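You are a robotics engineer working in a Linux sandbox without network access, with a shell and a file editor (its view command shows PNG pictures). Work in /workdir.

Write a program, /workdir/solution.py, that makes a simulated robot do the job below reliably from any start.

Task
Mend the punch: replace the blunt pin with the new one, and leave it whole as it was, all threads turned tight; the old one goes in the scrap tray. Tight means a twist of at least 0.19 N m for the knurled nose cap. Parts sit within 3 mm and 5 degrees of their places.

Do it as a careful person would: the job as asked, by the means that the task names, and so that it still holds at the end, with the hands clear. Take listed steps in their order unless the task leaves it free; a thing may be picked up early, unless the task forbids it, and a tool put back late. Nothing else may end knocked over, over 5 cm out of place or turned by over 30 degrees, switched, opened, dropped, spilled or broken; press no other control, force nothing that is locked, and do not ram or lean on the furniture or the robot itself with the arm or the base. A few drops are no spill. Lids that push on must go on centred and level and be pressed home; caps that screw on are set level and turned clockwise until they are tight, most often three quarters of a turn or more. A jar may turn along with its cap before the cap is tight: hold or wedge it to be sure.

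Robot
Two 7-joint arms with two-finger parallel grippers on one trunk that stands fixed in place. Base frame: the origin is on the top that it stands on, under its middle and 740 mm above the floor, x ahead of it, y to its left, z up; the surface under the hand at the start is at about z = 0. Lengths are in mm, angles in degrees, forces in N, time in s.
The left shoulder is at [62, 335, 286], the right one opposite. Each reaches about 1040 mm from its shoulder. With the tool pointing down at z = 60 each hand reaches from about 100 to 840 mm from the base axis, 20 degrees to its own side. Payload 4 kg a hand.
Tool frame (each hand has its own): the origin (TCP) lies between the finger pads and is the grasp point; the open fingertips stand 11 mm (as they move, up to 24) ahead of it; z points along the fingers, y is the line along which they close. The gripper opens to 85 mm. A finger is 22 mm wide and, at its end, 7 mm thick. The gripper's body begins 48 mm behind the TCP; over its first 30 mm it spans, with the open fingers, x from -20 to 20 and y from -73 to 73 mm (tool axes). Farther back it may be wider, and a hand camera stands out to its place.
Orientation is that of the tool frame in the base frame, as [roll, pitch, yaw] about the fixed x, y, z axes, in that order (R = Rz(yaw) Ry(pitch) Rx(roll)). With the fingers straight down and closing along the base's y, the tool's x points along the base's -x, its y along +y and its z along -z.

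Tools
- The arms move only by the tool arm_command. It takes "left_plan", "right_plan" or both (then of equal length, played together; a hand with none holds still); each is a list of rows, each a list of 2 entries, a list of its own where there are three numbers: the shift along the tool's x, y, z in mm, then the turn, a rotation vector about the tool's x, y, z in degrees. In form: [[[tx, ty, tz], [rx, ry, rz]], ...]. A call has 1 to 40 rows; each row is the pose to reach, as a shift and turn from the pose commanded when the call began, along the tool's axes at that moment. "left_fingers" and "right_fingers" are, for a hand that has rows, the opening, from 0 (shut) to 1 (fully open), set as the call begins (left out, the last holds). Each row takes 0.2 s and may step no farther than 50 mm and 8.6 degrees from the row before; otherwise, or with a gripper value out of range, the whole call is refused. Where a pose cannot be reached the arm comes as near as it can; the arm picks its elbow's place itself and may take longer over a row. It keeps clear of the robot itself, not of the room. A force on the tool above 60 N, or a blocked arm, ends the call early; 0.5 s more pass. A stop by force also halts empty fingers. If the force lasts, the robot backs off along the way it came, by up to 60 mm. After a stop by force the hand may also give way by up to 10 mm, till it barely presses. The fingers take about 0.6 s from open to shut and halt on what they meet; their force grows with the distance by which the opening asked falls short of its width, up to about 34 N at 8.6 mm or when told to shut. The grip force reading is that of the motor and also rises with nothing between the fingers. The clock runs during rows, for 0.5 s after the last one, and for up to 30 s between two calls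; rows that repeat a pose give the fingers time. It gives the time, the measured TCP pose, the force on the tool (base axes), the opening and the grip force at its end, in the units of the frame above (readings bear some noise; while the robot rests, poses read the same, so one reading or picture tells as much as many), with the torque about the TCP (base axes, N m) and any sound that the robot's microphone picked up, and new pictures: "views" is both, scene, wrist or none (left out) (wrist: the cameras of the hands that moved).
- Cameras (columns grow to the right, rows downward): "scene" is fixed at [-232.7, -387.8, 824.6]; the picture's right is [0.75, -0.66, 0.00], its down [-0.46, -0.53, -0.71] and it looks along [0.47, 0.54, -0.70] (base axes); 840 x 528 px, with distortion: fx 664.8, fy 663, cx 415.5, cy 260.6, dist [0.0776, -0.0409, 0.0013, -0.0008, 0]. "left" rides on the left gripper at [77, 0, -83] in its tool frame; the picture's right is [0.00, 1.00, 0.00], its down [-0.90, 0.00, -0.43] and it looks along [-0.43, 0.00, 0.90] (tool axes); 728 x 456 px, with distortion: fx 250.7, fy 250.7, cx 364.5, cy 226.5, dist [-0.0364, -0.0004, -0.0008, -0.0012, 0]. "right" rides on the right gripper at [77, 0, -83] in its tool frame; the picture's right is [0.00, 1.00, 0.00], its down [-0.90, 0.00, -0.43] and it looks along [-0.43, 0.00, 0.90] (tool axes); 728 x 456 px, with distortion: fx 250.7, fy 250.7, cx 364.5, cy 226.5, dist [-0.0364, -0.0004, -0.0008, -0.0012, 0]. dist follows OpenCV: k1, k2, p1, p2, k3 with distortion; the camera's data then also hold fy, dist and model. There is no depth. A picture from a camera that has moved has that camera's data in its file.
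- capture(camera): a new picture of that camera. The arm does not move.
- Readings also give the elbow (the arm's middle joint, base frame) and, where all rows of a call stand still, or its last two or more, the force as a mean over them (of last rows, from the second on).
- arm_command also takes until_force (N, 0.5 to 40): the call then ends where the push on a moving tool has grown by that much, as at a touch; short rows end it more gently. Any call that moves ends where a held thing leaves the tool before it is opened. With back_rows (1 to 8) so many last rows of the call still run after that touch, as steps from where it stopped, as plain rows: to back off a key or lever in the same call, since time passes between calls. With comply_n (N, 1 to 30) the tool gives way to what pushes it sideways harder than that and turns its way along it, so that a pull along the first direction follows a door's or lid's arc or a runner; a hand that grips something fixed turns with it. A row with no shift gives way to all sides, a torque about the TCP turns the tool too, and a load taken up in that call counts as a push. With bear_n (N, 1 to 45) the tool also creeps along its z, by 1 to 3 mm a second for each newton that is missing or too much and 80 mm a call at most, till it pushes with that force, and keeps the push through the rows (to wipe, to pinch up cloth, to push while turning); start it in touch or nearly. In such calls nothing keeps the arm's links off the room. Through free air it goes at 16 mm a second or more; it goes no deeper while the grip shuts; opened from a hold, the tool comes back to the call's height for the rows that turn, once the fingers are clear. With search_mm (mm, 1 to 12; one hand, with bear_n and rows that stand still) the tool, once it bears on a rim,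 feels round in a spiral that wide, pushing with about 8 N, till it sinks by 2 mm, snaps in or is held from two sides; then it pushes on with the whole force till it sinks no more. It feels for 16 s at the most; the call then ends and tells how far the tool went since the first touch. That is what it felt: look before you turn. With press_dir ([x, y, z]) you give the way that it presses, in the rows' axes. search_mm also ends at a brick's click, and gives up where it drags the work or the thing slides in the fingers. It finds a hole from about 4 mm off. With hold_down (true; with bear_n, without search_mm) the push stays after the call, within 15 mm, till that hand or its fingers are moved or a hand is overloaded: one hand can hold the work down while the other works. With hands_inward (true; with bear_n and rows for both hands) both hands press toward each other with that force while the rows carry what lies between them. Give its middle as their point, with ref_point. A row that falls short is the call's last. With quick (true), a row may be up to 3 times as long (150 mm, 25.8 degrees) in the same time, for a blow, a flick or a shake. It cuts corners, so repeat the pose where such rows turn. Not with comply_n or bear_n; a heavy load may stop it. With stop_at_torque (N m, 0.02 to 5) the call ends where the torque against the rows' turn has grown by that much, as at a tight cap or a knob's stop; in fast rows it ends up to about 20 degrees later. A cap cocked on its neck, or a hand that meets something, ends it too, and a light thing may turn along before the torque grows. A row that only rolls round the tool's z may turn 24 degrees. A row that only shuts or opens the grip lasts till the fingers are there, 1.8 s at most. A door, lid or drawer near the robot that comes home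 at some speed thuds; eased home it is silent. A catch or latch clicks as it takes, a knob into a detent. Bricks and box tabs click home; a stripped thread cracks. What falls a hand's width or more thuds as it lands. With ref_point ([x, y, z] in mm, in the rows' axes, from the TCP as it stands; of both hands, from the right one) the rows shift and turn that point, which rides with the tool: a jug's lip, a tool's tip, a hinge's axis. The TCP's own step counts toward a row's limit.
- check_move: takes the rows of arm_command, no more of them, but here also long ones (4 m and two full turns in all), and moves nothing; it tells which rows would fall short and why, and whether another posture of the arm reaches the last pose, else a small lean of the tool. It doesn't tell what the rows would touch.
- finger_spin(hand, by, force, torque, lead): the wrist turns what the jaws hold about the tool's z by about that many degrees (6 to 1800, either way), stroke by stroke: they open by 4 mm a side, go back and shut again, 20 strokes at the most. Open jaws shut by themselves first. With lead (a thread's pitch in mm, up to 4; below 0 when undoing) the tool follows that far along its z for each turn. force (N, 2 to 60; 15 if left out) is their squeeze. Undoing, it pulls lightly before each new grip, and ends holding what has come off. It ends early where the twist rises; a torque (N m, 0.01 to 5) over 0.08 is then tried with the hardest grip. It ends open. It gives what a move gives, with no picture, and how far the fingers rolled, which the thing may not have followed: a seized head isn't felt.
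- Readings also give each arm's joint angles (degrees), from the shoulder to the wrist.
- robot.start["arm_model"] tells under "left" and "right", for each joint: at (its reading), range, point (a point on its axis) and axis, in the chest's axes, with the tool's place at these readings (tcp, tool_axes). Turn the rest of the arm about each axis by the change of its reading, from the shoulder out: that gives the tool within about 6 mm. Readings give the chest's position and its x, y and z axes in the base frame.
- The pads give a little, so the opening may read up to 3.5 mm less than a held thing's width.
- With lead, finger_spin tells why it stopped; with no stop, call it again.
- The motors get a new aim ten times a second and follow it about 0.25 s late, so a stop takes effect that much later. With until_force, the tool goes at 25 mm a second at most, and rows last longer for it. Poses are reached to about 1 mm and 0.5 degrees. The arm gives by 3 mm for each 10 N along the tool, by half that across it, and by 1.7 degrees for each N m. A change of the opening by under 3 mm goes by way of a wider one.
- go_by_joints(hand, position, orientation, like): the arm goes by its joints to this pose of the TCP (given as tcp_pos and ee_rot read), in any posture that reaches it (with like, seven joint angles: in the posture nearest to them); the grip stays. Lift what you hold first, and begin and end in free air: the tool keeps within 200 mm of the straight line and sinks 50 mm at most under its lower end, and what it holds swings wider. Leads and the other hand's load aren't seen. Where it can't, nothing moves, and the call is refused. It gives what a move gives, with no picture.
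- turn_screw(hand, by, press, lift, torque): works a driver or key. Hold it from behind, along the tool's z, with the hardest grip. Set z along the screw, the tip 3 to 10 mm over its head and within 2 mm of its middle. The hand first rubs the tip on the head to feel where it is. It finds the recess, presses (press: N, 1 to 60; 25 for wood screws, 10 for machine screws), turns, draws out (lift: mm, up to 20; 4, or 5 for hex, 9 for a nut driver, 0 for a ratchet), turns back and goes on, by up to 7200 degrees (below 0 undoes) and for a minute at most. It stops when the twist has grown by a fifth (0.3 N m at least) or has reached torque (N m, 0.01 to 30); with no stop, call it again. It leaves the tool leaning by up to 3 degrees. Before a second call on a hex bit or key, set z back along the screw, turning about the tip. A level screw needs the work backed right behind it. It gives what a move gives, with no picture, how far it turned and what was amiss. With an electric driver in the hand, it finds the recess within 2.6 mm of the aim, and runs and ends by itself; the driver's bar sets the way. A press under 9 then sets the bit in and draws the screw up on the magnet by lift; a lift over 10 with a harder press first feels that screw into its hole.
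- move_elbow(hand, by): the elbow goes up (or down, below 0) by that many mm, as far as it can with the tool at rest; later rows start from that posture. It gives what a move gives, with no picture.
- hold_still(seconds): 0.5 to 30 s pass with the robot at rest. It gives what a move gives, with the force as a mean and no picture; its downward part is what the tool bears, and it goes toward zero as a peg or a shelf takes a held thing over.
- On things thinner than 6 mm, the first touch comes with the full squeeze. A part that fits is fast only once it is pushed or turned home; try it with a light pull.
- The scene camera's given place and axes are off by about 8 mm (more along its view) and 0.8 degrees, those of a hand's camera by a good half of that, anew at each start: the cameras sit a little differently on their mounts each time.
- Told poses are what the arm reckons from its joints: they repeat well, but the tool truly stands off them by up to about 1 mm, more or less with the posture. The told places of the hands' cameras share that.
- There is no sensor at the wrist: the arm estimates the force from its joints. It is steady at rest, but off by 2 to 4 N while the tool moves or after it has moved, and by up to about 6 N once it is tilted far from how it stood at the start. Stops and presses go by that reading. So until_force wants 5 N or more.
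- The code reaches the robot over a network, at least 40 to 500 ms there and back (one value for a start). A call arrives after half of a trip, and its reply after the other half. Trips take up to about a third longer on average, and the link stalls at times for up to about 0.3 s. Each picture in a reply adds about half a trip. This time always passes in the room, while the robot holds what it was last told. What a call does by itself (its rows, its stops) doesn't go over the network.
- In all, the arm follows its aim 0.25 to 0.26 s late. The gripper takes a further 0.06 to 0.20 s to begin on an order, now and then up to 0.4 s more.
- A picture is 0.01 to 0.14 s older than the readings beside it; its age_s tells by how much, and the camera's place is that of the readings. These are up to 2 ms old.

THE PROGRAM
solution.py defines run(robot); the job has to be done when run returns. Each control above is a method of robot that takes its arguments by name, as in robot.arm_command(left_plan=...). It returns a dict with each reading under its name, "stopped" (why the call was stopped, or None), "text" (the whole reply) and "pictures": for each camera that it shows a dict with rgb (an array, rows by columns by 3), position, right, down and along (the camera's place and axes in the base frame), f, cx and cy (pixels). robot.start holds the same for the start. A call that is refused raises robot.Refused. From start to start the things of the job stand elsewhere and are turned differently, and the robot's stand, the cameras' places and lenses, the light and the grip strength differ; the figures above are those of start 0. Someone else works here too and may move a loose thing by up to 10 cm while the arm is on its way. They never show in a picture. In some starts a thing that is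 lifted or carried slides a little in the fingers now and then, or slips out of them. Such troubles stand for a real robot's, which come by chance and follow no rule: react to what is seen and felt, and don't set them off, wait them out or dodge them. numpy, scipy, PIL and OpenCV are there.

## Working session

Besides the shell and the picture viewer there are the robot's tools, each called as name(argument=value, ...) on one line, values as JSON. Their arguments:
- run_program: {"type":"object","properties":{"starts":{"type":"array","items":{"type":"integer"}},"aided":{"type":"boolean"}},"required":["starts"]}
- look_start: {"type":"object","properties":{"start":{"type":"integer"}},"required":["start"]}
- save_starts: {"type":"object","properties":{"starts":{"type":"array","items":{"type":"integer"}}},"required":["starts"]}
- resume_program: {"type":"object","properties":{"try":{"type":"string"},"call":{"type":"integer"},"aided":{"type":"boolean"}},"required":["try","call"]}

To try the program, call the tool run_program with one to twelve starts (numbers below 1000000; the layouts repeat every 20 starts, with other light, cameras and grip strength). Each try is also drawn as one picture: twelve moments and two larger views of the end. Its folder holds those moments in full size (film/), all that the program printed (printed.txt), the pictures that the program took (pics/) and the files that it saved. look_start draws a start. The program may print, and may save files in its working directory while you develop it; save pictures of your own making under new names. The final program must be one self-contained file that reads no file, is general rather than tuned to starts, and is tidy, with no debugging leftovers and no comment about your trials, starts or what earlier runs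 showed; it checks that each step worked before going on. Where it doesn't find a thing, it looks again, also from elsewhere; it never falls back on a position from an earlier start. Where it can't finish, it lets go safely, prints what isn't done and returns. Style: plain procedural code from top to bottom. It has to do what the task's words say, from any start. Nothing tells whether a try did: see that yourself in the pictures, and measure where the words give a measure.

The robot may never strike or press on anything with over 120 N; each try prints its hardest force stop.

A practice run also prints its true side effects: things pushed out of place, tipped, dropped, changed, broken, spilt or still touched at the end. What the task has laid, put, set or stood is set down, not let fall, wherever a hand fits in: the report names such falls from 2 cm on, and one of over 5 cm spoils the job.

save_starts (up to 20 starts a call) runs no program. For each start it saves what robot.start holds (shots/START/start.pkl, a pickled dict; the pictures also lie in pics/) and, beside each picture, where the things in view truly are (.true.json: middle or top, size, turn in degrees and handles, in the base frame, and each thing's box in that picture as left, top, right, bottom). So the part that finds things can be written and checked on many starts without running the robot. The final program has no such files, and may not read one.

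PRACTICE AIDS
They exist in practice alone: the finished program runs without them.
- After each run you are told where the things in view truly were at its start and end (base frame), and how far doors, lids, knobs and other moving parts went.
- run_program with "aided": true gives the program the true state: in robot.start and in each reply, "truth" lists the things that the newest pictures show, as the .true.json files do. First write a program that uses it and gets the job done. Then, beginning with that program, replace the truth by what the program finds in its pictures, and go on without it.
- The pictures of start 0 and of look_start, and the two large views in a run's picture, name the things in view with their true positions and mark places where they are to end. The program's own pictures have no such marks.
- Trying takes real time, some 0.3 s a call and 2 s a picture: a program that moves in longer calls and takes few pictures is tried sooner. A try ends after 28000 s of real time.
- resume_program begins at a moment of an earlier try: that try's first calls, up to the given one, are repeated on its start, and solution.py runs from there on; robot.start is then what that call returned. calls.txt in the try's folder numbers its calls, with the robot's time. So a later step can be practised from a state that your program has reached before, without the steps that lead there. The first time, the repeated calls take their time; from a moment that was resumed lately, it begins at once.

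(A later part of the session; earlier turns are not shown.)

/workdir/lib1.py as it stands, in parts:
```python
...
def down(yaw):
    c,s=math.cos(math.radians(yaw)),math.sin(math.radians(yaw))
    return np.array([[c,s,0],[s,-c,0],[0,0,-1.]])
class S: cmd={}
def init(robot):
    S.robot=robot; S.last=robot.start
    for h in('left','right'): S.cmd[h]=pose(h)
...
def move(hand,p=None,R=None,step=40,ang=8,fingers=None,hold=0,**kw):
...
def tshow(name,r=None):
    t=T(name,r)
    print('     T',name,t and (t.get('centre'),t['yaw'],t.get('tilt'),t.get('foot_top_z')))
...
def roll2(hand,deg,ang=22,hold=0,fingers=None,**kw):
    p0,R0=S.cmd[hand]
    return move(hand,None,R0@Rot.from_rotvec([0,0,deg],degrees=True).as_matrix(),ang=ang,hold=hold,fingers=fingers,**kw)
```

View /workdir/tmp/v2.png

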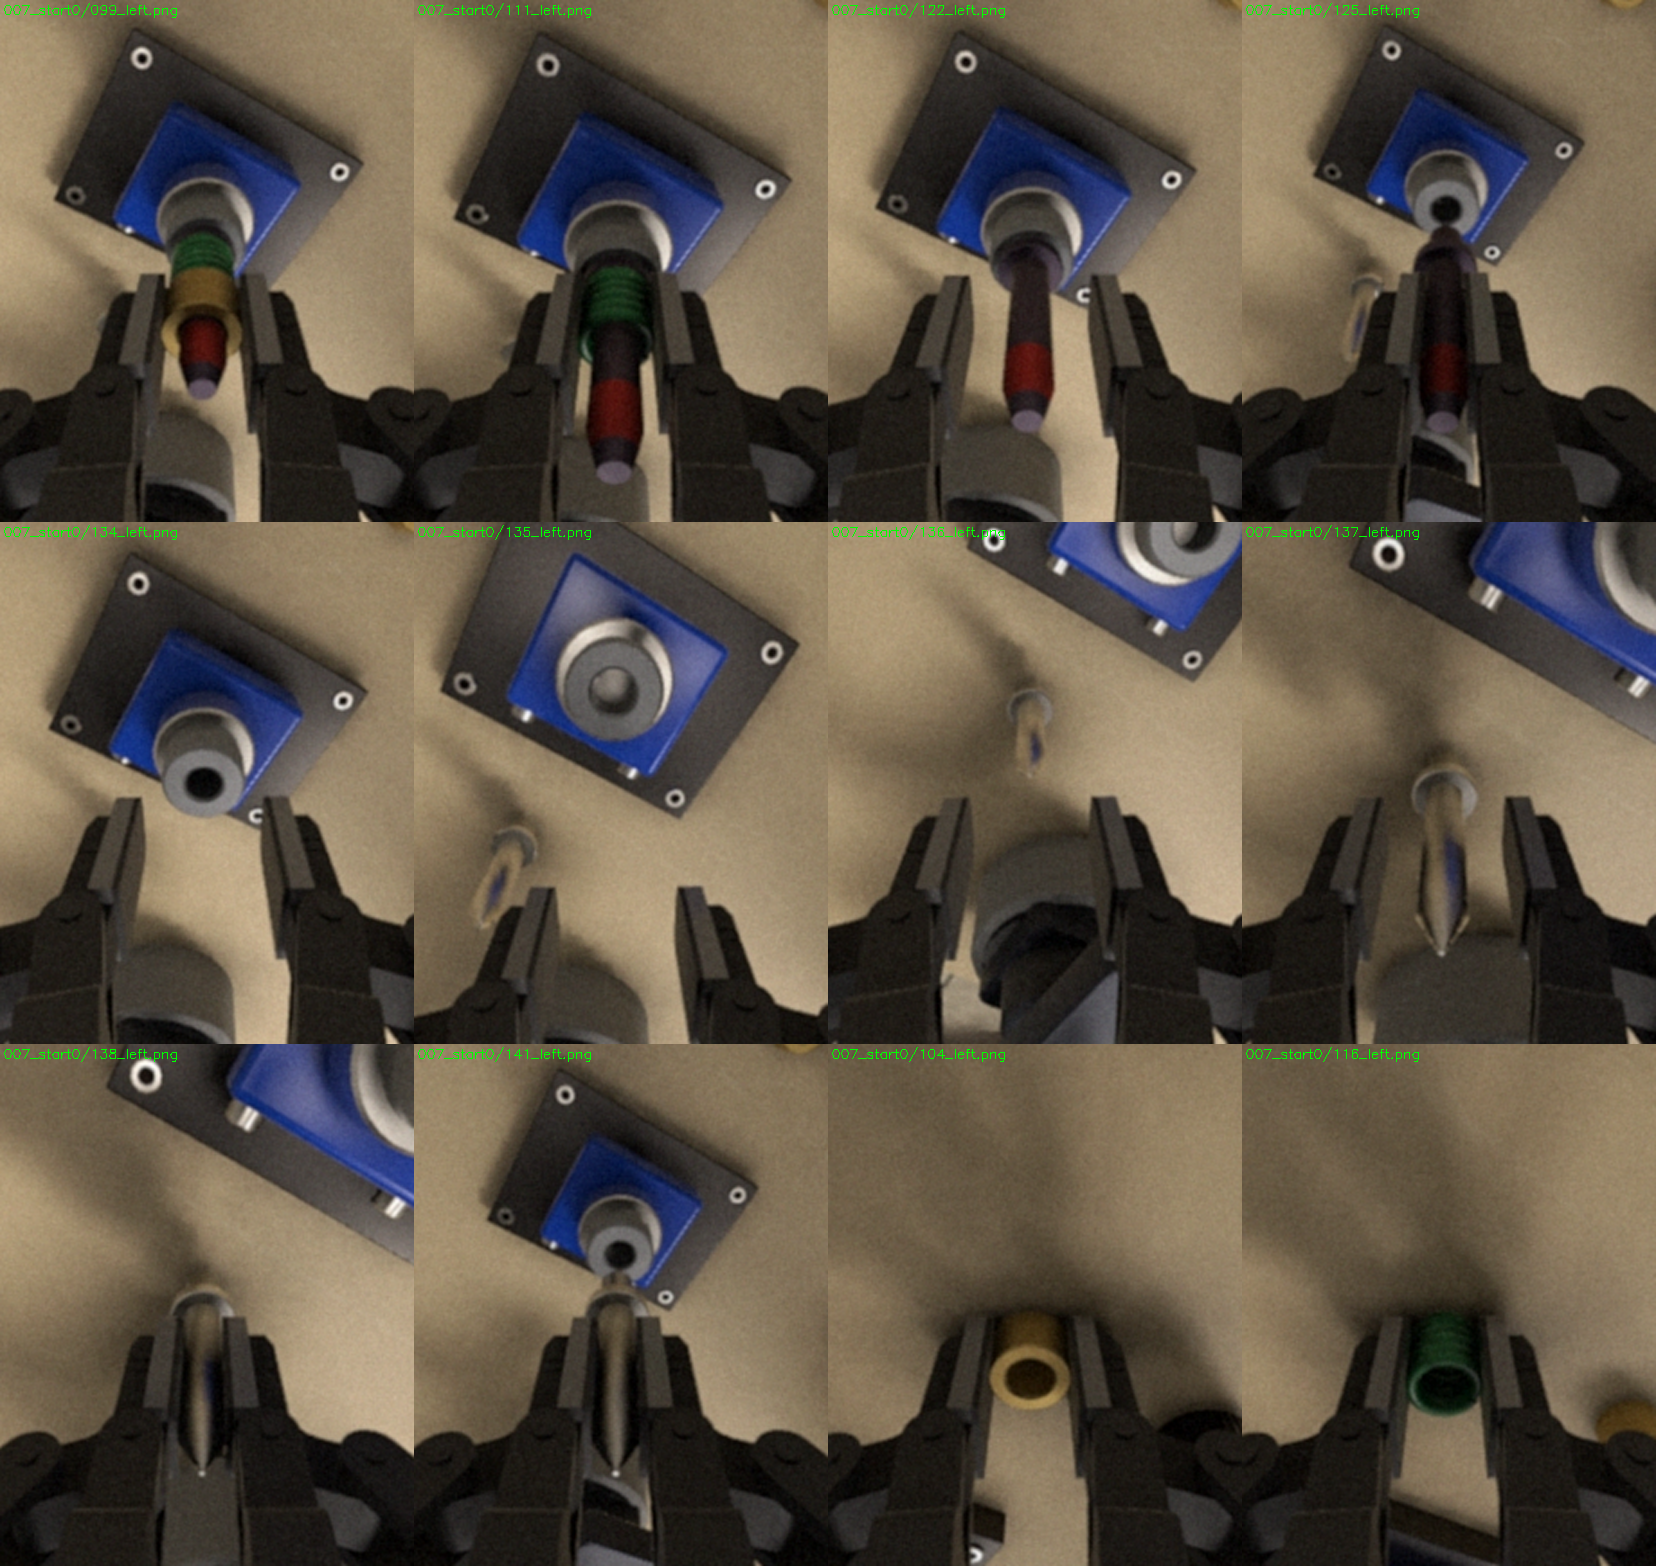

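```bash
cd /workdir; tail -1 runs/007_start0/calls.txt; cat > tmp/e3.py <<'E'
def fetch(h,xy,z,name,op):
    move(h,[S.cmd[h][0][0],S.cmd[h][0][1],180],fingers=op)
    move(h,[xy[0],xy[1],180])
    move(h,[xy[0],xy[1],z],step=20)
    move(h,fingers=0,hold=1)
    move(h,[xy[0],xy[1],195],step=20)
    move(h,[203,80,195])
def run(robot):
    init(robot)
    h='left'
    R=down(30)
    for off in [(3,0),(2,0),(0,-2),(-1.5,0),(0,1.2),(0,0)]:
        move(h,[203+off[0],80+off[1],144],R,hold=2)
        move(h,[203+off[0],80+off[1],129],step=1.5,until_force=7)
    move(h,[203,80,114],step=1.5,until_force=7,views='wrist'); tshow('new')
    move(h,fingers=0.4,hold=1,views='wrist'); tshow('new')
    fetch(h,[320,120],27,'spring',0.5)
    move(h,[203,80,168])
    move(h,[203,80,103],step=2,until_force=7,views='wrist'); tshow('spring')
    move(h,fingers=0.5,hold=1)
    fetch(h,[319.5,50],25,'bush',0.5)
    move(h,[203,80,168])
    move(h,[203,80,123],step=2,until_force=7,views='wrist'); tshow('bush')
    move(h,fingers=0.5,hold=1)
    fetch(h,[309,-21],43,'cap',0.7)
    move(h,[203,80,185],down(80))
    move(h,[203,80,108],step=2,until_force=7,views='wrist'); tshow('cap')
    z=113.5
    for k in range(9):
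        move(h,[203,80,z-1.5],fingers=0,hold=1)
        roll2(h,160,views='wrist'); tshow('cap')
        z-=160/360*1.5
        move(h,[203,80,z],fingers=0.6,hold=1)
        roll2(h,-160)
        move(h,fingers=0,hold=1)
        if k==7: break
E
cat lib1.py tmp/e3.py > solution.py
```

```text
111 227.7 s arm_command
```

resume_program(try="007_start0", call=111, aided=true)

```text
start 0: the program ran to its end; ended at 394 s after 80 calls; force stops 0; side effects: mp cap is still touched; picture: runs/008_start0/film.png
truly, at the start (base frame, mm): new pin middle [112.0, 82.0, 40.0], turned -89.0 degrees; knurled nose cap middle [203.0, 80.0, 94.0], turned -90.0 degrees; blunt pin middle [203.0, 80.0, 97.0], turned -90.0 degrees; scrap tray top [228.0, -160.0, 4.0], turned -90.0 degrees; marking punch leaflet middle [528.0, 160.0, 133.0], turned -96.0 degrees; scrap tray middle [228.0, -160.0, 14.0], turned -90.0 degrees
truly, at the end (base frame, mm): new pin middle [203.0, 80.0, 97.0], turned -91.0 degrees; knurled nose cap middle [203.0, 80.0, 95.0], turned 25.0 degrees; blunt pin middle [227.0, -159.0, 44.0], turned -90.0 degrees; scrap tray top [228.0, -160.0, 4.0], turned -90.0 degrees; scrap tray middle [228.0, -160.0, 14.0], turned -90.0 degrees; marking punch leaflet middle [528.0, 160.0, 133.0], turned -96.0 degrees
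 T cap ([203.0, 80.0, 97.0], 145.0, 0, [68.0, 126.0])
361.0 left [203.   80.  110.2] err [-0.4  0.8 -0.3] [-0.1  0.1  0.3] F [-0.7, -0.1, -0.2] T [-0.01, -0.1, 0.08] gap 51.2 0.1 []
363.6 left [203.   80.  110.2] err [ 0.   0.6 -0.2] [-0.  -0.   0.6] F [-1.1, 0.4, -0.3] T [-0.04, -0.12, -0.13] gap 51.2 0.0 []
364.9 left [203.   80.  110.2] err [0.1 0.7 0.1] [-0.  -0.1  0.4] F [0.26, 1.55, -1.18] T [-0.3, -0.18, -0.09] gap 36.8 33.4 []
366.1 left [203.   80.  108.7] err [0.1 0.7 1.6] [-0.  -0.1  0.3] F [-0.9, 3.0, 5.0] T [-0.3, -0.27, -0.09] gap 36.8 33.7 []
368.7 left [203.   80.  108.7] err [ 0.3 -0.9  0.8] [-0.  -0.1  0.3] F [-0.1, -2.3, 1.2] T [-0.21, -0.07, 0.12] gap 36.8 33.5 []
     T cap ([203.0, 80.0, 96.0], -15.0, 0, [67.0, 125.0])
370.8 left [203.   80.  109.5] err [0.  0.6 0. ] [0.1 0.2 0.3] F [-0.9, 0.5, -0.1] T [-0.22, -0.02, 0.16] gap 51.2 0.1 []
373.5 left [203.   80.  109.5] err [-0.8  0.9 -0.2] [-0.  -0.   0.6] F [-0.9, 1.3, -0.1] T [-0.27, -0.01, -0.12] gap 51.2 0.1 []
375.0 left [203.   80.  109.5] err [0.2 0.5 0.3] [ 0.2 -0.1 -0. ] F [-0.77, 0.82, -0.36] T [-0.17, -0.16, -0.01] gap 36.8 33.4 []
376.2 left [203.  80. 108.] err [0.2 0.5 1.8] [ 0.2 -0.  -0. ] F [-1.4, 1.7, 6.0] T [-0.12, -0.01, -0.03] gap 36.8 33.7 []
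378.8 left [203.  80. 108.] err [ 0.2 -0.7  1.1] [-0.3 -0.1  0.3] F [-1.6, -0.6, 0.3] T [-0.33, -0.16, 0.1] gap 36.8 33.7 []
     T cap ([203.0, 80.0, 96.0], -175.0, 0, [66.0, 125.0])
380.5 left [203.   80.  108.8] err [-0.1  0.2 -0. ] [-0.   0.3  0.3] F [-1.3, 0.9, -1.0] T [-0.16, -0.2, 0.01] gap 51.2 0.0 []
383.1 left [203.   80.  108.8] err [-0.8  0.2  0.2] [0.  0.2 0.4] F [-1.4, 0.3, -1.5] T [-0.27, -0.31, -0.06] gap 51.2 0.1 []
384.7 left [203.   80.  108.8] err [0.3 0.2 0.1] [0.  0.1 0.2] F [0.25, 0.43, -0.58] T [-0.3, -0.3, 0.07] gap 35.6 33.7 []
385.8 left [203.   80.  107.3] err [0.3 0.2 1.6] [0.  0.1 0.2] F [1.0, 0.3, 5.6] T [-0.23, -0.3, 0.05] gap 35.6 33.7 []
388.4 left [203.   80.  107.3] err [ 0.2 -0.3  0.9] [-0.4 -0.2  0. ] F [-1.4, -2.2, 1.3] T [-0.29, -0.1, 0.12] gap 35.6 34.1 []
     T cap ([203.0, 80.0, 95.0], 25.0, 0, [66.0, 124.0])
389.9 left [203.   80.  108.2] err [ 0.2  1.1 -0.6] [-0.1  0.1  0. ] F [-0.1, 0.5, 0.4] T [-0.27, 0.08, 0.13] gap 51.2 0.1 []
392.5 left [203.   80.  108.2] err [-1.2  0.7  0. ] [0.  0.1 0.4] F [-0.8, 0.3, -1.3] T [-0.13, -0.1, -0.01] gap 51.2 0.2 []
394.1 left [203.   80.  108.2] err [0.3 0.6 0. ] [-0.1 -0.2  0.1] F [-1.51, 0.98, -0.04] T [-0.21, -0.47, 0.02] gap 36.8 34.2 []
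```

```bash
cd /workdir; R=$(ls -d runs/* | tail -1); cat $R/printed.txt | grep -e 'stopped' -e ' T [ncsb]' -e '129\.' -e '144\.' | cut -c1-150
```

```text
229.2 left [206.  80. 144.] err [-0.2 -0.6 -0.1] [0.2 0.  0. ] F [-0.23, -0.28, -1.94] T [0.07, -0.08, 0.04] gap 12.0 33.8 []
231.6 left [206.  80. 129.] err [ 0.1 -1.2  6.8] [0.2 0.  0. ] F [-0.9, 0.6, 0.2] T [-0.05, -0.19, 0.11] gap 12.0 33.7 ["stopped in row 8 (left hand):
233.0 left [205.  80. 144.] err [0.1 1.1 0. ] [-0.5 -0.1  0. ] F [-0.85, 0.7, -1.18] T [-0.24, -0.21, -0.01] gap 12.0 34.0 []
235.8 left [205.  80. 129.] err [-0.4  0.3 -0.5] [-0.4  0.2  0.1] F [-2.8, 1.1, -0.1] T [0.13, -0.05, -0.01] gap 12.0 33.9 []
237.2 left [203.  78. 144.] err [0.1 0.7 0. ] [-0.5 -0.1  0. ] F [-0.62, 0.96, -1.19] T [-0.25, -0.08, 0.02] gap 12.0 33.1 []
239.6 left [203.  78. 129.] err [-0.1  1.2  6.4] [-0.4 -0.   0. ] F [-1.4, 2.8, 0.2] T [-0.3, -0.25, 0.1] gap 12.0 33.5 ["stopped in row 8 (left hand)
241.0 left [201.5  80.  144. ] err [ 0.7 -0.3  0.1] [ 0.3 -0.1  0. ] F [-0.65, 0.86, -1.13] T [-0.25, 0.02, 0.05] gap 12.0 33.9 []
243.8 left [201.5  80.  129. ] err [ 1.3 -0.5  5.4] [ 0.4 -0.1  0. ] F [1.0, 1.5, 1.9] T [-0.05, -0.1, 0.07] gap 12.0 33.8 ["stopped in row 10 (left h
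245.2 left [203.   81.2 144. ] err [-0.7  0.  -0.6] [ 0.   0.1 -0. ] F [-0.06, 0.48, -0.9] T [-0.32, 0.15, 0.08] gap 12.0 33.4 []
248.0 left [203.   81.2 129. ] err [ 0.3 -0.4  0. ] [-0.5 -0.3  0.1] F [3.5, 0.6, -0.4] T [-0.33, -0.21, -0.03] gap 12.0 32.8 []
249.4 left [203.  80. 144.] err [-1.   0.7 -0.6] [-0.4  0.1  0. ] F [-0.42, 0.89, -0.82] T [-0.2, -0.06, -0.03] gap 12.0 34.2 []
252.0 left [203.  80. 129.] err [-0.2  0.   5.6] [-0.4  0.1  0. ] F [1.0, 0.5, -1.1] T [0.06, 0.0, -0.06] gap 12.0 34.2 ["stopped in row 10 (left hand
253.5 left [203.  80. 114.] err [-0.4 -0.2 20.7] [ 0.2 -0.1 -0. ] F [0.7, 0.9, -0.4] T [-0.08, -0.08, -0.02] gap 12.0 34.0 ["stopped in row 4 (left ha
     T new ([201.0, 79.0, 114.0], -89.0, 1, [74.0, 154.0])
     T new ([203.0, 80.0, 97.0], -90.0, 0, [57.0, 137.0])
274.9 left [203.  80. 103.] err [-1.   0.1  3.5] [-0.1  0.   0. ] F [-0.2, 0.6, -0.3] T [0.0, -0.14, 0.03] gap 20.8 33.9 ["stopped in row 33 (left han
     T spring ([202.0, 81.0, 91.0], -90.0, 0, [80.0, 102.0])
294.0 left [203.  80. 123.] err [ 0.6 -0.2  3.4] [0. 0. 0.] F [0.0, 0.9, -0.1] T [-0.18, -0.05, 0.1] gap 22.0 33.6 ["stopped in row 23 (left hand): th
     T bush ([204.0, 80.0, 110.0], -90.0, 0, [102.0, 118.0])
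316.8 left [203.  80. 108.] err [ 0.  -0.7  6.2] [ 0.1 -0.1 -0.3] F [-0.2, -1.3, -3.4] T [-0.17, -0.12, 0.01] gap 36.8 33.4 ["stopped in row 38 (left 
     T cap ([203.0, 80.0, 100.0], -134.0, 0, [71.0, 129.0])
     T cap ([203.0, 80.0, 100.0], 66.0, 0, [70.0, 129.0])
     T cap ([203.0, 80.0, 99.0], -95.0, 0, [70.0, 128.0])
     T cap ([203.0, 80.0, 98.0], 105.0, 0, [69.0, 127.0])
     T cap ([203.0, 80.0, 98.0], -55.0, 0, [68.0, 127.0])
     T cap ([203.0, 80.0, 97.0], 145.0, 0, [68.0, 126.0])
     T cap ([203.0, 80.0, 96.0], -15.0, 0, [67.0, 125.0])
     T cap ([203.0, 80.0, 96.0], -175.0, 0, [66.0, 125.0])
     T cap ([203.0, 80.0, 95.0], 25.0, 0, [66.0, 124.0])
```

```bash
cd /workdir; tail -1 runs/008_start0/calls.txt; cat > tmp/e3.py <<'E'
def run(robot):
    init(robot)
    h='left'
    roll2(h,70,hold=2)
    for k in range(6): roll2(h,5,ang=2.5,hold=3)
    for k in range(24):
        r=roll2(h,2,ang=1,hold=3)
        if k%4==3: tshow('cap',robot.capture(camera=h))
        if abs(r[h+'_wrist_torque'][2])>1.5: break
    move(h,fingers=0.6,hold=3)
    tshow('cap',robot.capture(camera=h))
E
cat lib1.py tmp/e3.py > solution.py
```

```text
191 394.1 s arm_command
```

resume_program(try="008_start0", call=191, aided=true)

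```text
start 0: the program ran to its end; ended at 458 s after 39 calls; force stops 0; side effects: none; picture: runs/009_start0/film.png
truly, at the start (base frame, mm): new pin middle [112.0, 82.0, 40.0], turned -89.0 degrees; knurled nose cap middle [203.0, 80.0, 94.0], turned -90.0 degrees; blunt pin middle [203.0, 80.0, 97.0], turned -90.0 degrees; scrap tray top [228.0, -160.0, 4.0], turned -90.0 degrees; marking punch leaflet middle [528.0, 160.0, 133.0], turned -96.0 degrees; scrap tray middle [228.0, -160.0, 14.0], turned -90.0 degrees
truly, at the end (base frame, mm): new pin middle [203.0, 80.0, 97.0], turned -91.0 degrees; knurled nose cap middle [203.0, 80.0, 94.0], turned -116.0 degrees; blunt pin middle [227.0, -159.0, 44.0], turned -90.0 degrees; scrap tray top [228.0, -160.0, 4.0], turned -90.0 degrees; scrap tray middle [228.0, -160.0, 14.0], turned -90.0 degrees; marking punch leaflet middle [528.0, 160.0, 133.0], turned -96.0 degrees
203.2  80.7 108.3] err [ 0.4 -1.  -0.5] [-0.1  0.1  0.2] F [1.61, -1.8, -0.98] T [-0.18, -0.19, 0.01] gap 36.8 33.3 []
427.0 left [203.2  80.7 108.3] err [ 0.4 -1.  -0.5] [-0.1  0.1 -0.1] F [3.16, -0.82, -0.6] T [-0.35, -0.07, -0.02] gap 36.8 34.2 []
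429.0 left [203.2  80.7 108.3] err [ 0.4 -1.  -0.5] [-0.1  0.1  0.1] F [3.05, -1.54, -0.69] T [-0.26, -0.18, 0.01] gap 36.8 33.2 []
430.9 left [203.2  80.7 108.3] err [ 0.4 -1.  -0.5] [-0.   0.2 -0.1] F [3.05, -2.62, -0.67] T [-0.07, -0.1, 0.02] gap 36.8 33.7 []
     T cap ([203.0, 80.0, 94.0], -98.0, 0, [65.0, 124.0])
433.2 left [203.2  80.7 108.3] err [ 0.3 -1.  -0.5] [-0.   0.1  0.3] F [1.42, -2.78, 0.78] T [0.01, -0.26, 0.04] gap 36.8 33.9 []
435.0 left [203.2  80.7 108.3] err [ 0.3 -1.  -0.5] [0.  0.2 0.1] F [0.69, -2.15, 0.26] T [-0.13, -0.44, 0.02] gap 36.8 33.8 []
436.8 left [203.2  80.7 108.3] err [ 0.3 -1.  -0.5] [0.  0.2 0.1] F [1.28, -3.38, -0.96] T [0.04, -0.36, 0.14] gap 36.8 34.0 []
438.8 left [203.2  80.7 108.3] err [ 0.3 -1.  -0.5] [0.  0.2 0. ] F [3.04, -2.38, -0.35] T [-0.09, -0.19, 0.11] gap 36.8 33.5 []
     T cap ([203.0, 80.0, 94.0], -106.0, 0, [65.0, 124.0])
441.1 left [203.2  80.7 108.3] err [ 0.2 -1.  -0.5] [-0.1  0.2  0.1] F [0.27, -4.05, -0.05] T [-0.06, -0.24, 0.03] gap 36.8 33.4 []
443.1 left [203.2  80.7 108.3] err [ 0.3 -1.  -0.5] [-0.   0.2 -0.1] F [-0.25, -2.28, 0.3] T [-0.37, -0.25, 0.06] gap 36.8 33.5 []
445.0 left [203.2  80.7 108.3] err [ 0.2 -0.9 -0.5] [-0.1  0.2  0.2] F [0.21, -3.25, 0.45] T [-0.14, -0.19, 0.12] gap 36.8 33.9 []
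447.0 left [203.2  80.7 108.3] err [ 0.2 -0.9 -0.5] [-0.   0.2 -0. ] F [0.12, -3.49, -0.24] T [-0.16, -0.25, 0.15] gap 36.8 33.6 []
     T cap ([203.0, 80.0, 94.0], -113.0, 0, [65.0, 124.0])
449.2 left [203.2  80.7 108.3] err [ 0.2 -0.9 -0.5] [0.  0.4 0.2] F [-0.05, -3.08, -1.05] T [-0.16, -0.24, 0.13] gap 36.8 33.9 []
451.1 left [203.2  80.7 108.3] err [-0.1 -0.8 -0.4] [-0.3  0.3  0.4] F [1.14, -1.37, -0.71] T [-0.14, -0.22, 0.11] gap 36.4 33.2 []
453.1 left [203.2  80.7 108.3] err [-0.3 -0.4 -0.4] [0.1 0.5 0. ] F [0.71, -0.43, 0.07] T [0.08, -0.05, -0.16] gap 36.4 33.3 []
455.1 left [203.2  80.7 108.3] err [-0.3  0.  -0.4] [0.1 0.4 0.3] F [-0.98, -0.35, -0.62] T [-0.03, -0.14, -0.09] gap 36.0 33.6 []
     T cap ([203.0, 80.0, 94.0], -116.0, 0, [65.0, 124.0])
457.3 left [203.2  80.7 108.3] err [-0.3  0.  -0.4] [0.1 0.4 0.2] F [-0.98, -0.02, -0.69] T [-0.09, -0.15, -0.15] gap 51.6 0.0 []
     T cap ([203.0, 80.0, 94.0], -116.0, 0, [65.0, 124.0])
```

```bash
cd /workdir; R=$(ls -d runs/* | tail -1); cat $R/printed.txt | head -26| sed 's/left.*err//' | cut -c1-150
```

```text
396.1  [ 0.7 -0.5 -0.3] [-0.   0.1 -0.2] F [1.3, -1.59, -0.51] T [-0.08, -0.15, 0.16] gap 36.8 34.5 []
397.9  [ 0.7 -0.6 -0.3] [0.1 0.1 0.1] F [1.14, -1.28, -0.91] T [-0.28, -0.21, 0.12] gap 36.8 33.5 []
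399.7  [ 0.7 -0.6 -0.3] [0.1 0.1 0.1] F [1.4, -0.59, -0.19] T [-0.36, 0.02, 0.09] gap 36.8 33.3 []
401.5  [ 0.7 -0.7 -0.4] [0.  0.2 0. ] F [2.08, -1.49, -1.18] T [-0.21, 0.15, 0.02] gap 36.8 33.9 []
403.2  [ 0.7 -0.7 -0.4] [0.  0.1 0.1] F [1.75, -2.82, -1.68] T [-0.07, 0.11, 0.03] gap 36.8 33.9 []
405.2  [ 0.6 -0.8 -0.4] [0.  0.1 0.3] F [2.35, -3.54, -1.21] T [-0.08, -0.12, 0.05] gap 36.8 33.8 []
407.0  [ 0.6 -0.9 -0.4] [0.  0.2 0.1] F [2.15, -1.04, -0.57] T [-0.29, -0.11, -0.11] gap 36.8 33.5 []
409.0  [ 0.5 -0.8 -0.4] [-0.1  0.  -0.1] F [3.93, -2.87, 0.15] T [0.06, 0.09, -0.05] gap 36.8 33.9 []
410.9  [ 0.5 -0.9 -0.4] [-0.1  0.   0.2] F [3.27, -3.32, -1.08] T [0.11, 0.05, -0.03] gap 36.8 33.4 []
412.7  [ 0.5 -0.9 -0.4] [-0.1  0.  -0. ] F [3.93, -2.35, -0.56] T [-0.04, 0.02, 0.0] gap 36.8 33.9 []
414.7  [ 0.5 -0.9 -0.4] [-0.1  0.   0.2] F [2.97, -1.41, -0.16] T [-0.2, -0.19, 0.07] gap 36.8 34.1 []
     T cap ([203.0, 80.0, 94.0], -82.0, 0, [65.0, 124.0])
417.0  [ 0.5 -0.9 -0.5] [0.1 0.3 0. ] F [2.18, -2.3, -0.52] T [-0.15, -0.06, 0.13] gap 36.8 34.2 []
418.8  [ 0.5 -0.9 -0.5] [-0.1  0.1 -0. ] F [3.11, -1.77, -0.48] T [-0.13, -0.07, 0.14] gap 36.8 33.5 []
420.8  [ 0.5 -1.  -0.5] [-0.1  0.1 -0.2] F [2.4, -1.54, -0.36] T [-0.2, -0.17, 0.05] gap 36.8 33.7 []
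422.6  [ 0.5 -1.  -0.5] [-0.   0.2  0.1] F [1.43, -2.24, -0.69] T [-0.18, -0.19, -0.02] gap 36.8 33.8 []
     T cap ([203.0, 80.0, 94.0], -90.0, 0, [65.0, 124.0])
425.0  [ 0.4 -1.  -0.5] [-0.1  0.1  0.2] F [1.61, -1.8, -0.98] T [-0.18, -0.19, 0.01] gap 36.8 33.3 []
427.0  [ 0.4 -1.  -0.5] [-0.1  0.1 -0.1] F [3.16, -0.82, -0.6] T [-0.35, -0.07, -0.02] gap 36.8 34.2 []
429.0  [ 0.4 -1.  -0.5] [-0.1  0.1  0.1] F [3.05, -1.54, -0.69] T [-0.26, -0.18, 0.01] gap 36.8 33.2 []
430.9  [ 0.4 -1.  -0.5] [-0.   0.2 -0.1] F [3.05, -2.62, -0.67] T [-0.07, -0.1, 0.02] gap 36.8 33.7 []
     T cap ([203.0, 80.0, 94.0], -98.0, 0, [65.0, 124.0])
433.2  [ 0.3 -1.  -0.5] [-0.   0.1  0.3] F [1.42, -2.78, 0.78] T [0.01, -0.26, 0.04] gap 36.8 33.9 []
435.0  [ 0.3 -1.  -0.5] [0.  0.2 0.1] F [0.69, -2.15, 0.26] T [-0.13, -0.44, 0.02] gap 36.8 33.8 []
436.8  [ 0.3 -1.  -0.5] [0.  0.2 0.1] F [1.28, -3.38, -0.96] T [0.04, -0.36, 0.14] gap 36.8 34.0 []
438.8  [ 0.3 -1.  -0.5] [0.  0.2 0. ] F [3.04, -2.38, -0.35] T [-0.09, -0.19, 0.11] gap 36.8 33.5 []
```

```bash
cd /workdir; tail -4 runs/009_start0/calls.txt; cat > tmp/e3.py <<'E'
def run(robot):
    init(robot)
    h='left'
    for k in range(30):
        r=roll2(h,2,ang=1,hold=2)
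        if k%3==2: tshow('cap',robot.capture(camera=h))
    move(h,fingers=0.6,hold=3)
    tshow('cap',robot.capture(camera=h))
E
cat lib1.py tmp/e3.py > solution.py
```

```text
227 455.1 s arm_command
228 455.4 s capture
229 457.3 s arm_command
230 457.5 s capture
```

resume_program(try="009_start0", call=228, aided=true)

```text
start 0: the program ran to its end; ended at 513 s after 42 calls; force stops 0; side effects: none; picture: runs/010_start0/film.png
truly, at the start (base frame, mm): new pin middle [112.0, 82.0, 40.0], turned -89.0 degrees; knurled nose cap middle [203.0, 80.0, 94.0], turned -90.0 degrees; blunt pin middle [203.0, 80.0, 97.0], turned -90.0 degrees; scrap tray top [228.0, -160.0, 4.0], turned -90.0 degrees; marking punch leaflet middle [528.0, 160.0, 133.0], turned -96.0 degrees; scrap tray middle [228.0, -160.0, 14.0], turned -90.0 degrees
truly, at the end (base frame, mm): new pin middle [203.0, 80.0, 97.0], turned -91.0 degrees; knurled nose cap middle [203.0, 80.0, 94.0], turned -135.0 degrees; blunt pin middle [227.0, -159.0, 44.0], turned -90.0 degrees; scrap tray top [228.0, -160.0, 4.0], turned -90.0 degrees; scrap tray middle [228.0, -160.0, 14.0], turned -90.0 degrees; marking punch leaflet middle [528.0, 160.0, 133.0], turned -96.0 degrees
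    T cap ([203.0, 80.0, 94.0], -135.0, 0, [65.0, 123.0])
485.0 left [202.9  80.6 108.1] err [ 0.3  0.2 -0.1] [-0.1 -0.2  0.9] F [1.6, 1.92, -0.31] T [-0.07, -0.16, 0.52] gap 36.8 34.1 []
486.8 left [202.9  80.6 108.1] err [ 0.3  0.  -0.1] [-0.1 -0.2  0.8] F [-0.18, 0.88, -1.07] T [-0.14, -0.06, 0.5] gap 36.8 34.1 []
488.5 left [202.9  80.6 108.1] err [ 0.4  0.3 -0.1] [-0.1 -0.2  0.8] F [-1.08, 1.06, -0.5] T [-0.09, -0.17, 0.43] gap 36.8 34.0 []
     T cap ([203.0, 80.0, 94.0], -135.0, 0, [65.0, 123.0])
490.7 left [202.9  80.6 108.1] err [ 0.5  0.3 -0.1] [-0.2 -0.2  0.6] F [-1.04, 0.31, -0.47] T [-0.08, -0.13, 0.4] gap 36.8 33.7 []
492.5 left [202.9  80.6 108.1] err [ 0.4  0.  -0.1] [-0.1 -0.2  0.7] F [-0.58, -0.38, -0.21] T [-0.13, -0.02, 0.31] gap 36.8 33.6 []
494.1 left [202.9  80.6 108.1] err [ 0.5  0.3 -0.1] [-0.1 -0.2  0.4] F [1.89, 1.55, -0.92] T [-0.27, -0.03, 0.18] gap 36.8 34.0 []
     T cap ([203.0, 80.0, 94.0], -135.0, 0, [65.0, 123.0])
496.3 left [202.9  80.6 108.1] err [ 0.4  0.1 -0.1] [-0.1 -0.3  0.3] F [2.89, -0.69, -0.04] T [-0.12, 0.07, 0.21] gap 36.8 34.1 []
498.1 left [202.9  80.6 108.1] err [0.4 0.  0. ] [-0.  -0.4  0.3] F [1.7, -0.55, 0.58] T [-0.24, -0.06, 0.11] gap 36.4 34.0 []
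499.6 left [202.9  80.6 108.1] err [ 0.7  0.2 -0.5] [ 0.1 -0.3 -0. ] F [4.28, 1.55, -0.63] T [-0.47, 0.08, 0.06] gap 36.4 34.0 []
     T cap ([203.0, 80.0, 94.0], -135.0, 0, [65.0, 123.0])
501.6 left [202.9  80.6 108.1] err [ 0.4 -0.2 -0.4] [-0.1 -0.4 -0.1] F [2.59, -0.65, 0.04] T [-0.33, -0.05, 0.15] gap 36.0 33.3 []
503.4 left [202.9  80.6 108.1] err [ 0.6  0.1 -0.3] [ 0.1 -0.5  0.5] F [4.44, 0.47, 0.01] T [-0.37, 0.25, 0.32] gap 35.6 34.2 []
505.2 left [202.9  80.6 108.1] err [ 0.8  0.1 -0.3] [-0.2 -0.2  0.8] F [1.93, -1.09, -0.04] T [-0.22, 0.03, 0.58] gap 36.0 33.5 []
     T cap ([203.0, 80.0, 94.0], -135.0, 0, [65.0, 123.0])
507.4 left [202.9  80.6 108.1] err [ 0.7  0.  -0.4] [-0.2 -0.2  1.3] F [2.72, -1.2, 0.12] T [-0.09, -0.07, 0.59] gap 36.0 34.4 []
509.1 left [202.9  80.6 108.1] err [ 0.7 -0.1 -0.3] [-0.2 -0.2  0.8] F [3.19, -0.39, -0.69] T [-0.1, 0.04, 0.59] gap 36.4 34.2 []
510.7 left [202.9  80.6 108.1] err [ 0.8  0.1 -0.4] [-0.3 -0.2  0.9] F [2.2, -1.31, -0.18] T [-0.03, -0.08, 0.62] gap 36.4 33.6 []
     T cap ([203.0, 80.0, 94.0], -135.0, 0, [65.0, 123.0])
512.9 left [202.9  80.6 108.1] err [-0.1  0.4 -0.4] [-0.3 -0.2 -0.1] F [-0.53, 0.12, -0.38] T [-0.03, -0.11, 0.05] gap 51.2 0.0 []
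     T cap ([203.0, 80.0, 94.0], -135.0, 0, [65.0, 123.0])
```

```bash
cd /workdir; R=$(ls -d runs/* | tail -1); cat $R/printed.txt | head -24| sed 's/left.*err//' | cut -c1-150
```

```text
457.1  [ 0.  -0.1  0. ] [ 0.  -0.   0.2] F [-1.37, -0.04, -0.11] T [-0.12, -0.16, -0.02] gap 36.0 33.8 []
458.9  [ 0.  -0.1  0. ] [ 0.  -0.   0.4] F [-0.69, 0.82, 0.05] T [-0.24, -0.19, 0.07] gap 36.0 33.8 []
460.6  [ 0.1 -0.1  0. ] [ 0.  -0.   0.4] F [-0.15, 0.1, -1.02] T [-0.12, -0.07, 0.09] gap 35.6 33.9 []
     T cap ([203.0, 80.0, 94.0], -119.0, 0, [65.0, 123.0])
462.7  [ 0.1 -0.2  0. ] [ 0.  -0.1  0.3] F [-1.5, -0.86, -0.39] T [-0.1, -0.2, 0.13] gap 35.6 34.5 []
464.4  [ 0.1 -0.2  0. ] [ 0.  -0.1  0.2] F [-1.07, -0.52, -0.66] T [-0.19, -0.17, 0.13] gap 35.6 33.5 []
466.2  [ 0.1 -0.2  0. ] [ 0.  -0.1  0.6] F [-0.91, -0.3, -0.17] T [-0.18, -0.2, 0.15] gap 35.6 33.8 []
     T cap ([203.0, 80.0, 94.0], -125.0, 0, [65.0, 123.0])
468.4  [ 0.2 -0.2  0. ] [-0.1 -0.1  0.3] F [-1.79, -0.76, -0.87] T [-0.1, -0.35, 0.16] gap 35.6 34.1 []
470.2  [ 0.2 -0.2  0. ] [-0.1 -0.1  0.4] F [-1.08, 0.89, -0.18] T [-0.31, -0.25, 0.17] gap 35.6 33.8 []
472.0  [ 0.2 -0.2  0. ] [-0.1 -0.1  0.7] F [-1.14, -0.21, -1.33] T [-0.13, -0.19, 0.25] gap 35.6 33.6 []
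     T cap ([203.0, 80.0, 94.0], -130.0, 0, [65.0, 123.0])
474.0  [ 0.2 -0.1  0. ] [-0.1 -0.1  0.5] F [-1.14, -0.36, -0.41] T [-0.04, -0.16, 0.29] gap 35.6 34.0 []
475.8  [ 0.2 -0.1  0. ] [-0.1 -0.1  0.4] F [-0.75, -0.29, -0.51] T [-0.03, -0.1, 0.3] gap 35.6 34.0 []
477.5  [0.2 0.  0. ] [-0.1 -0.1  1. ] F [-1.03, 0.14, -0.57] T [-0.13, -0.14, 0.44] gap 35.6 33.7 []
     T cap ([203.0, 80.0, 94.0], -135.0, 0, [65.0, 123.0])
479.7  [ 0.2  0.1 -0.1] [-0.1 -0.1  1.1] F [0.14, -0.98, -1.23] T [-0.08, -0.03, 0.54] gap 36.0 34.2 []
481.3  [ 0.3  0.2 -0.1] [-0.2 -0.1  0.8] F [-0.9, 0.44, -0.16] T [-0.2, -0.13, 0.59] gap 36.4 33.6 []
483.0  [ 0.3  0.3 -0.1] [-0.2 -0.1  1. ] F [-0.77, 0.29, -0.91] T [-0.15, -0.14, 0.49] gap 36.4 33.7 []
     T cap ([203.0, 80.0, 94.0], -135.0, 0, [65.0, 123.0])
485.0  [ 0.3  0.2 -0.1] [-0.1 -0.2  0.9] F [1.6, 1.92, -0.31] T [-0.07, -0.16, 0.52] gap 36.8 34.1 []
486.8  [ 0.3  0.  -0.1] [-0.1 -0.2  0.8] F [-0.18, 0.88, -1.07] T [-0.14, -0.06, 0.5] gap 36.8 34.1 []
488.5  [ 0.4  0.3 -0.1] [-0.1 -0.2  0.8] F [-1.08, 1.06, -0.5] T [-0.09, -0.17, 0.43] gap 36.8 34.0 []
     T cap ([203.0, 80.0, 94.0], -135.0, 0, [65.0, 123.0])
```

```bash
cd /workdir; grep -n . runs/007_start0/calls.txt | tail -6; cat > tmp/e3.py <<'E'
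def run(robot):
    init(robot)
    h='left'
    R=down(30)
    move(h,[112,82,50],R)
    move(h,fingers=0,hold=1)
    move(h,[112,82,150],step=20)
    move(h,[203,80,150],views='wrist'); tshow('new')
    for off in [(0,0),(2,1),(-1,2),(-2.5,-1.5),(0,-3),(4,0)]:
        move(h,[203+off[0],80+off[1],128],R,hold=1)
        move(h,bear_n=6,search_mm=5,hold=2,views='wrist'); tshow('new')
        p=S.cmd[h][0]
        move(h,[p[0],p[1],135],step=5)
        move(h,[203,80,135],views='wrist'); tshow('new')
E
cat lib1.py tmp/e3.py > solution.py
```

```text
106:106 218.4 s arm_command
107:107 219.7 s arm_command
108:108 221.6 s arm_command
109:109 223.3 s arm_command
110:110 226.2 s arm_command
111:111 227.7 s arm_command
```

resume_program(try="007_start0", call=108, aided=true)

```text
start 0: the program ran to its end; ended at 293 s after 28 calls; force stops 0; side effects: mp pin is still touched; picture: runs/011_start0/film.png
truly, at the start (base frame, mm): new pin middle [112.0, 82.0, 40.0], turned -89.0 degrees; knurled nose cap middle [203.0, 80.0, 94.0], turned -90.0 degrees; blunt pin middle [203.0, 80.0, 97.0], turned -90.0 degrees; scrap tray top [228.0, -160.0, 4.0], turned -90.0 degrees; marking punch leaflet middle [528.0, 160.0, 133.0], turned -96.0 degrees; scrap tray middle [228.0, -160.0, 14.0], turned -90.0 degrees
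truly, at the end (base frame, mm): new pin middle [203.0, 81.0, 124.0], turned -89.0 degrees; green die spring middle [320.0, 120.0, 11.0], turned -90.0 degrees; bronze guide bush middle [319.0, 50.0, 8.0], turned -90.0 degrees; knurled nose cap middle [309.0, -21.0, 29.0], turned 176.0 degrees; blunt pin middle [227.0, -159.0, 44.0], turned -90.0 degrees; scrap tray top [228.0, -160.0, 4.0], turned -90.0 degrees; scrap tray middle [228.0, -160.0, 14.0], turned -90.0 degrees; marking punch leaflet middle [528.0, 160.0, 133.0], turned -96.0 degrees
33.6 []
     T new ([203.0, 81.0, 124.0], -89.0, 1, [84.0, 164.0])
261.8 left [200.5  78.5 128. ] err [-0.4  0.1  0. ] [ 0.1  0.2 -0. ] F [-1.3, 1.0, -0.7] T [-0.21, -0.29, 0.0] gap 12.0 33.8 []
267.1 left [200.5  78.5 128. ] err [  1.5   1.  -20.1] [ 0.5 -0.6  0. ] F [0.11, 0.35, 2.06] T [-0.31, 0.02, 0.14] gap 12.0 33.8 ['the left tool went since the first touch: [1.8, 0.7, -17.8]', 'stopped in row 3 (left hand): it sank and bears again, or is held from two sides; the commanded pose is now the measured one']
     T new ([202.0, 80.0, 97.0], -89.0, 1, [57.0, 137.0])
269.2 left [202.   79.5 135. ] err [ 0.4 -0.2  0. ] [0.1 0.  0. ] F [-1.2, 0.6, -1.0] T [-0.23, -0.2, 0.05] gap 12.0 33.8 []
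270.2 left [203.  80. 135.] err [-0.5 -0.5 -0.3] [0.1 0.  0. ] F [-1.4, 0.0, -1.1] T [-0.14, -0.25, 0.03] gap 12.0 33.7 []
     T new ([203.0, 80.0, 124.0], -89.0, 1, [84.0, 164.0])
271.5 left [203.  77. 128.] err [ 0.5  0.1 -0.4] [-0.2 -0.1  0.1] F [-0.5, 0.4, -1.5] T [-0.24, -0.23, 0.17] gap 12.0 33.5 []
276.9 left [203.  77. 128.] err [  0.    2.8 -20.2] [-0.   0.2  0.1] F [-0.71, 0.56, 2.12] T [-0.27, -0.28, 0.1] gap 12.0 33.2 ['the left tool went since the first touch: [-0.4, 2.8, -18.0]', 'stopped in row 3 (left hand): it sank and bears again, or is held from two sides; the commanded pose is now the measured one']
     T new ([203.0, 80.0, 97.0], -89.0, 0, [57.0, 137.0])
279.1 left [203.   79.8 135. ] err [ 0.7 -0.3  0.2] [-0.1 -0.1 -0.1] F [0.0, 0.1, -0.6] T [-0.13, -0.08, -0.02] gap 12.0 33.8 []
280.1 left [203.  80. 135.] err [ 0.6 -0.4 -0.1] [0. 0. 0.] F [-0.6, 0.6, -0.7] T [-0.2, -0.19, -0.03] gap 12.0 33.7 []
     T new ([204.0, 80.0, 124.0], -89.0, 0, [84.0, 164.0])
281.4 left [207.  80. 128.] err [ 0.4 -0.4  0. ] [-0.   0.2  0.1] F [0.1, 0.6, -1.5] T [-0.16, -0.04, 0.12] gap 12.0 33.5 []
289.4 left [207.  80. 128.] err [ -4.   -0.1 -20.4] [-0.4  0.6  0.1] F [-0.71, -0.01, 3.15] T [-0.25, -0.01, 0.02] gap 12.0 33.6 ['the left tool went since the first touch: [-4.1, 0.6, -17.9]', 'stopped in row 3 (left hand): it sank and bears again, or is held from two sides; the commanded pose is now the measured one']
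     T new ([203.0, 80.0, 97.0], -89.0, 0, [57.0, 137.0])
291.5 left [203.   79.9 135. ] err [-0.3  0.5 -0.2] [0. 0. 0.] F [-0.1, 0.1, -0.7] T [-0.12, -0.05, 0.12] gap 12.0 33.4 []
292.5 left [203.  80. 135.] err [-0.1  0.5 -0.5] [0. 0. 0.] F [-0.1, 0.4, -0.7] T [-0.13, -0.07, 0.11] gap 12.0 33.5 []
     T new ([203.0, 81.0, 124.0], -89.0, 0, [84.0, 164.0])
```

```bash
cd /workdir; R=$(ls -d runs/* | tail -1); cat $R/printed.txt | head -28| sed 's/T \[.*gap/gap/' | cut -c1-330
```

```text
222.7 left [112.  82.  50.] err [0.  0.  0.4] [0.2 0.  0. ] F [-0.8, 0.9, -0.6] gap 33.6 0.1 []
224.3 left [112.  82.  50.] err [-0.2 -0.1  0.6] [-0.1  0.2 -0.1] F [-0.89, 0.75, -0.11] gap 12.0 34.1 []
226.1 left [112.  82. 150.] err [-0.5  0.4  0. ] [-0.   0.2 -0.1] F [-0.7, 0.0, -1.7] gap 12.0 33.9 []
227.5 left [203.  80. 150.] err [ 0.9 -0.1  0. ] [-0.1  0.3 -0.1] F [-0.9, -0.1, -1.7] gap 12.0 33.4 []
     T new ([204.0, 80.0, 139.0], -89.0, 0, [99.0, 179.0])
228.8 left [203.  80. 128.] err [-0.1  0.2  0.6] [-0.1  0.2 -0. ] F [-0.9, 1.3, -1.4] gap 12.0 33.8 []
238.1 left [203.  80. 128.] err [  0.2   1.  -19.9] [-1.9  0.7  0.3] F [-1.0, 0.16, 3.4] gap 12.0 33.9 ['the left tool went since the first touch: [0.5, 1.5, 0.3]', 'stopped in row 3 (left hand): it sank and bears again, or is held from two sides; the commanded pose is now the measured one']
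     T new ([203.0, 81.0, 97.0], -89.0, 2, [57.0, 138.0])
240.2 left [203.2  81.  135. ] err [0.9 0.2 0.1] [0. 0. 0.] F [-0.7, -0.3, -1.4] gap 12.0 33.6 []
241.2 left [203.  80. 135.] err [ 0.1  0.5 -0.3] [0. 0. 0.] F [-0.4, 0.6, -1.9] gap 12.0 34.0 []
     T new ([203.0, 80.0, 124.0], -89.0, 2, [83.0, 164.0])
242.6 left [205.  81. 128.] err [-0.1  0.  -0.1] [-0.1 -0.2 -0.2] F [-0.1, 0.6, -0.5] gap 12.0 33.6 []
248.0 left [205.  81. 128.] err [ -1.7  -1.1 -20.5] [-0.1  0.5 -0. ] F [-1.03, 0.25, 2.19] gap 12.0 34.0 ['the left tool went since the first touch: [-1.7, -1.1, -17.9]', 'stopped in row 3 (left hand): it sank and bears again, or is held from two sides; the commanded pose is now the measured one']
     T new ([203.0, 80.0, 97.0], -89.0, 0, [57.0, 137.0])
250.1 left [203.3  79.9 135. ] err [ 0.6 -0.5  0.1] [ 0.  -0.  -0.1] F [0.4, 0.6, -0.6] gap 12.0 33.4 []
251.0 left [203.  80. 135.] err [ 0.7 -0.2 -0.2] [ 0.  -0.  -0.1] F [-0.9, 1.4, -1.7] gap 12.0 33.7 []
     T new ([204.0, 80.0, 124.0], -89.0, 0, [84.0, 164.0])
252.3 left [202.  82. 128.] err [ 0.4 -0.2  0. ] [-0.3  0.2 -0.1] F [0.1, -1.3, -1.4] gap 12.0 33.6 []
257.3 left [202.  82. 128.] err [  1.   -1.8 -20.4] [-0.8  0.4 -0.1] F [-0.59, -1.0, 1.3] gap 12.0 33.8 ['the left tool went since the first touch: [0.0, -0.4, -16.2]', 'stopped in row 3 (left hand): it sank and bears again, or is held from two sides; the commanded pose is now the measured one']
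     T new ([203.0, 80.0, 97.0], -89.0, 1, [57.0, 137.0])
259.4 left [203.   80.2 135. ] err [-0.1  0.7 -0.2] [0. 0. 0.] F [-0.1, -0.2, -1.4] gap 12.0 33.8 []
260.5 left [203.  80. 135.] err [ 0.   0.9 -0.4] [0. 0. 0.] F [0.0, 0.9, -1.3] gap 12.0 33.6 []
     T new ([203.0, 81.0, 124.0], -89.0, 1, [84.0, 164.0])
261.8 left [200.5  78.5 128. ] err [-0.4  0.1  0. ] [ 0.1  0.2 -0. ] F [-1.3, 1.0, -0.7] gap 12.0 33.8 []
267.1 left [200.5  78.5 128. ] err [  1.5   1.  -20.1] [ 0.5 -0.6  0. ] F [0.11, 0.35, 2.06] gap 12.0 33.8 ['the left tool went since the first touch: [1.8, 0.7, -17.8]', 'stopped in row 3 (left hand): it sank and bears again, or is held from two sides; the commanded pose is now the measured one']
     T new ([202.0, 80.0, 97.0], -89.0, 1, [57.0, 137.0])
269.2 left [202.   79.5 135. ] err [ 0.4 -0.2  0. ] [0.1 0.  0. ] F [-1.2, 0.6, -1.0] gap 12.0 33.8 []
270.2 left [203.  80. 135.] err [-0.5 -0.5 -0.3] [0.1 0.  0. ] F [-1.4, 0.0, -1.1] gap 12.0 33.7 []
```

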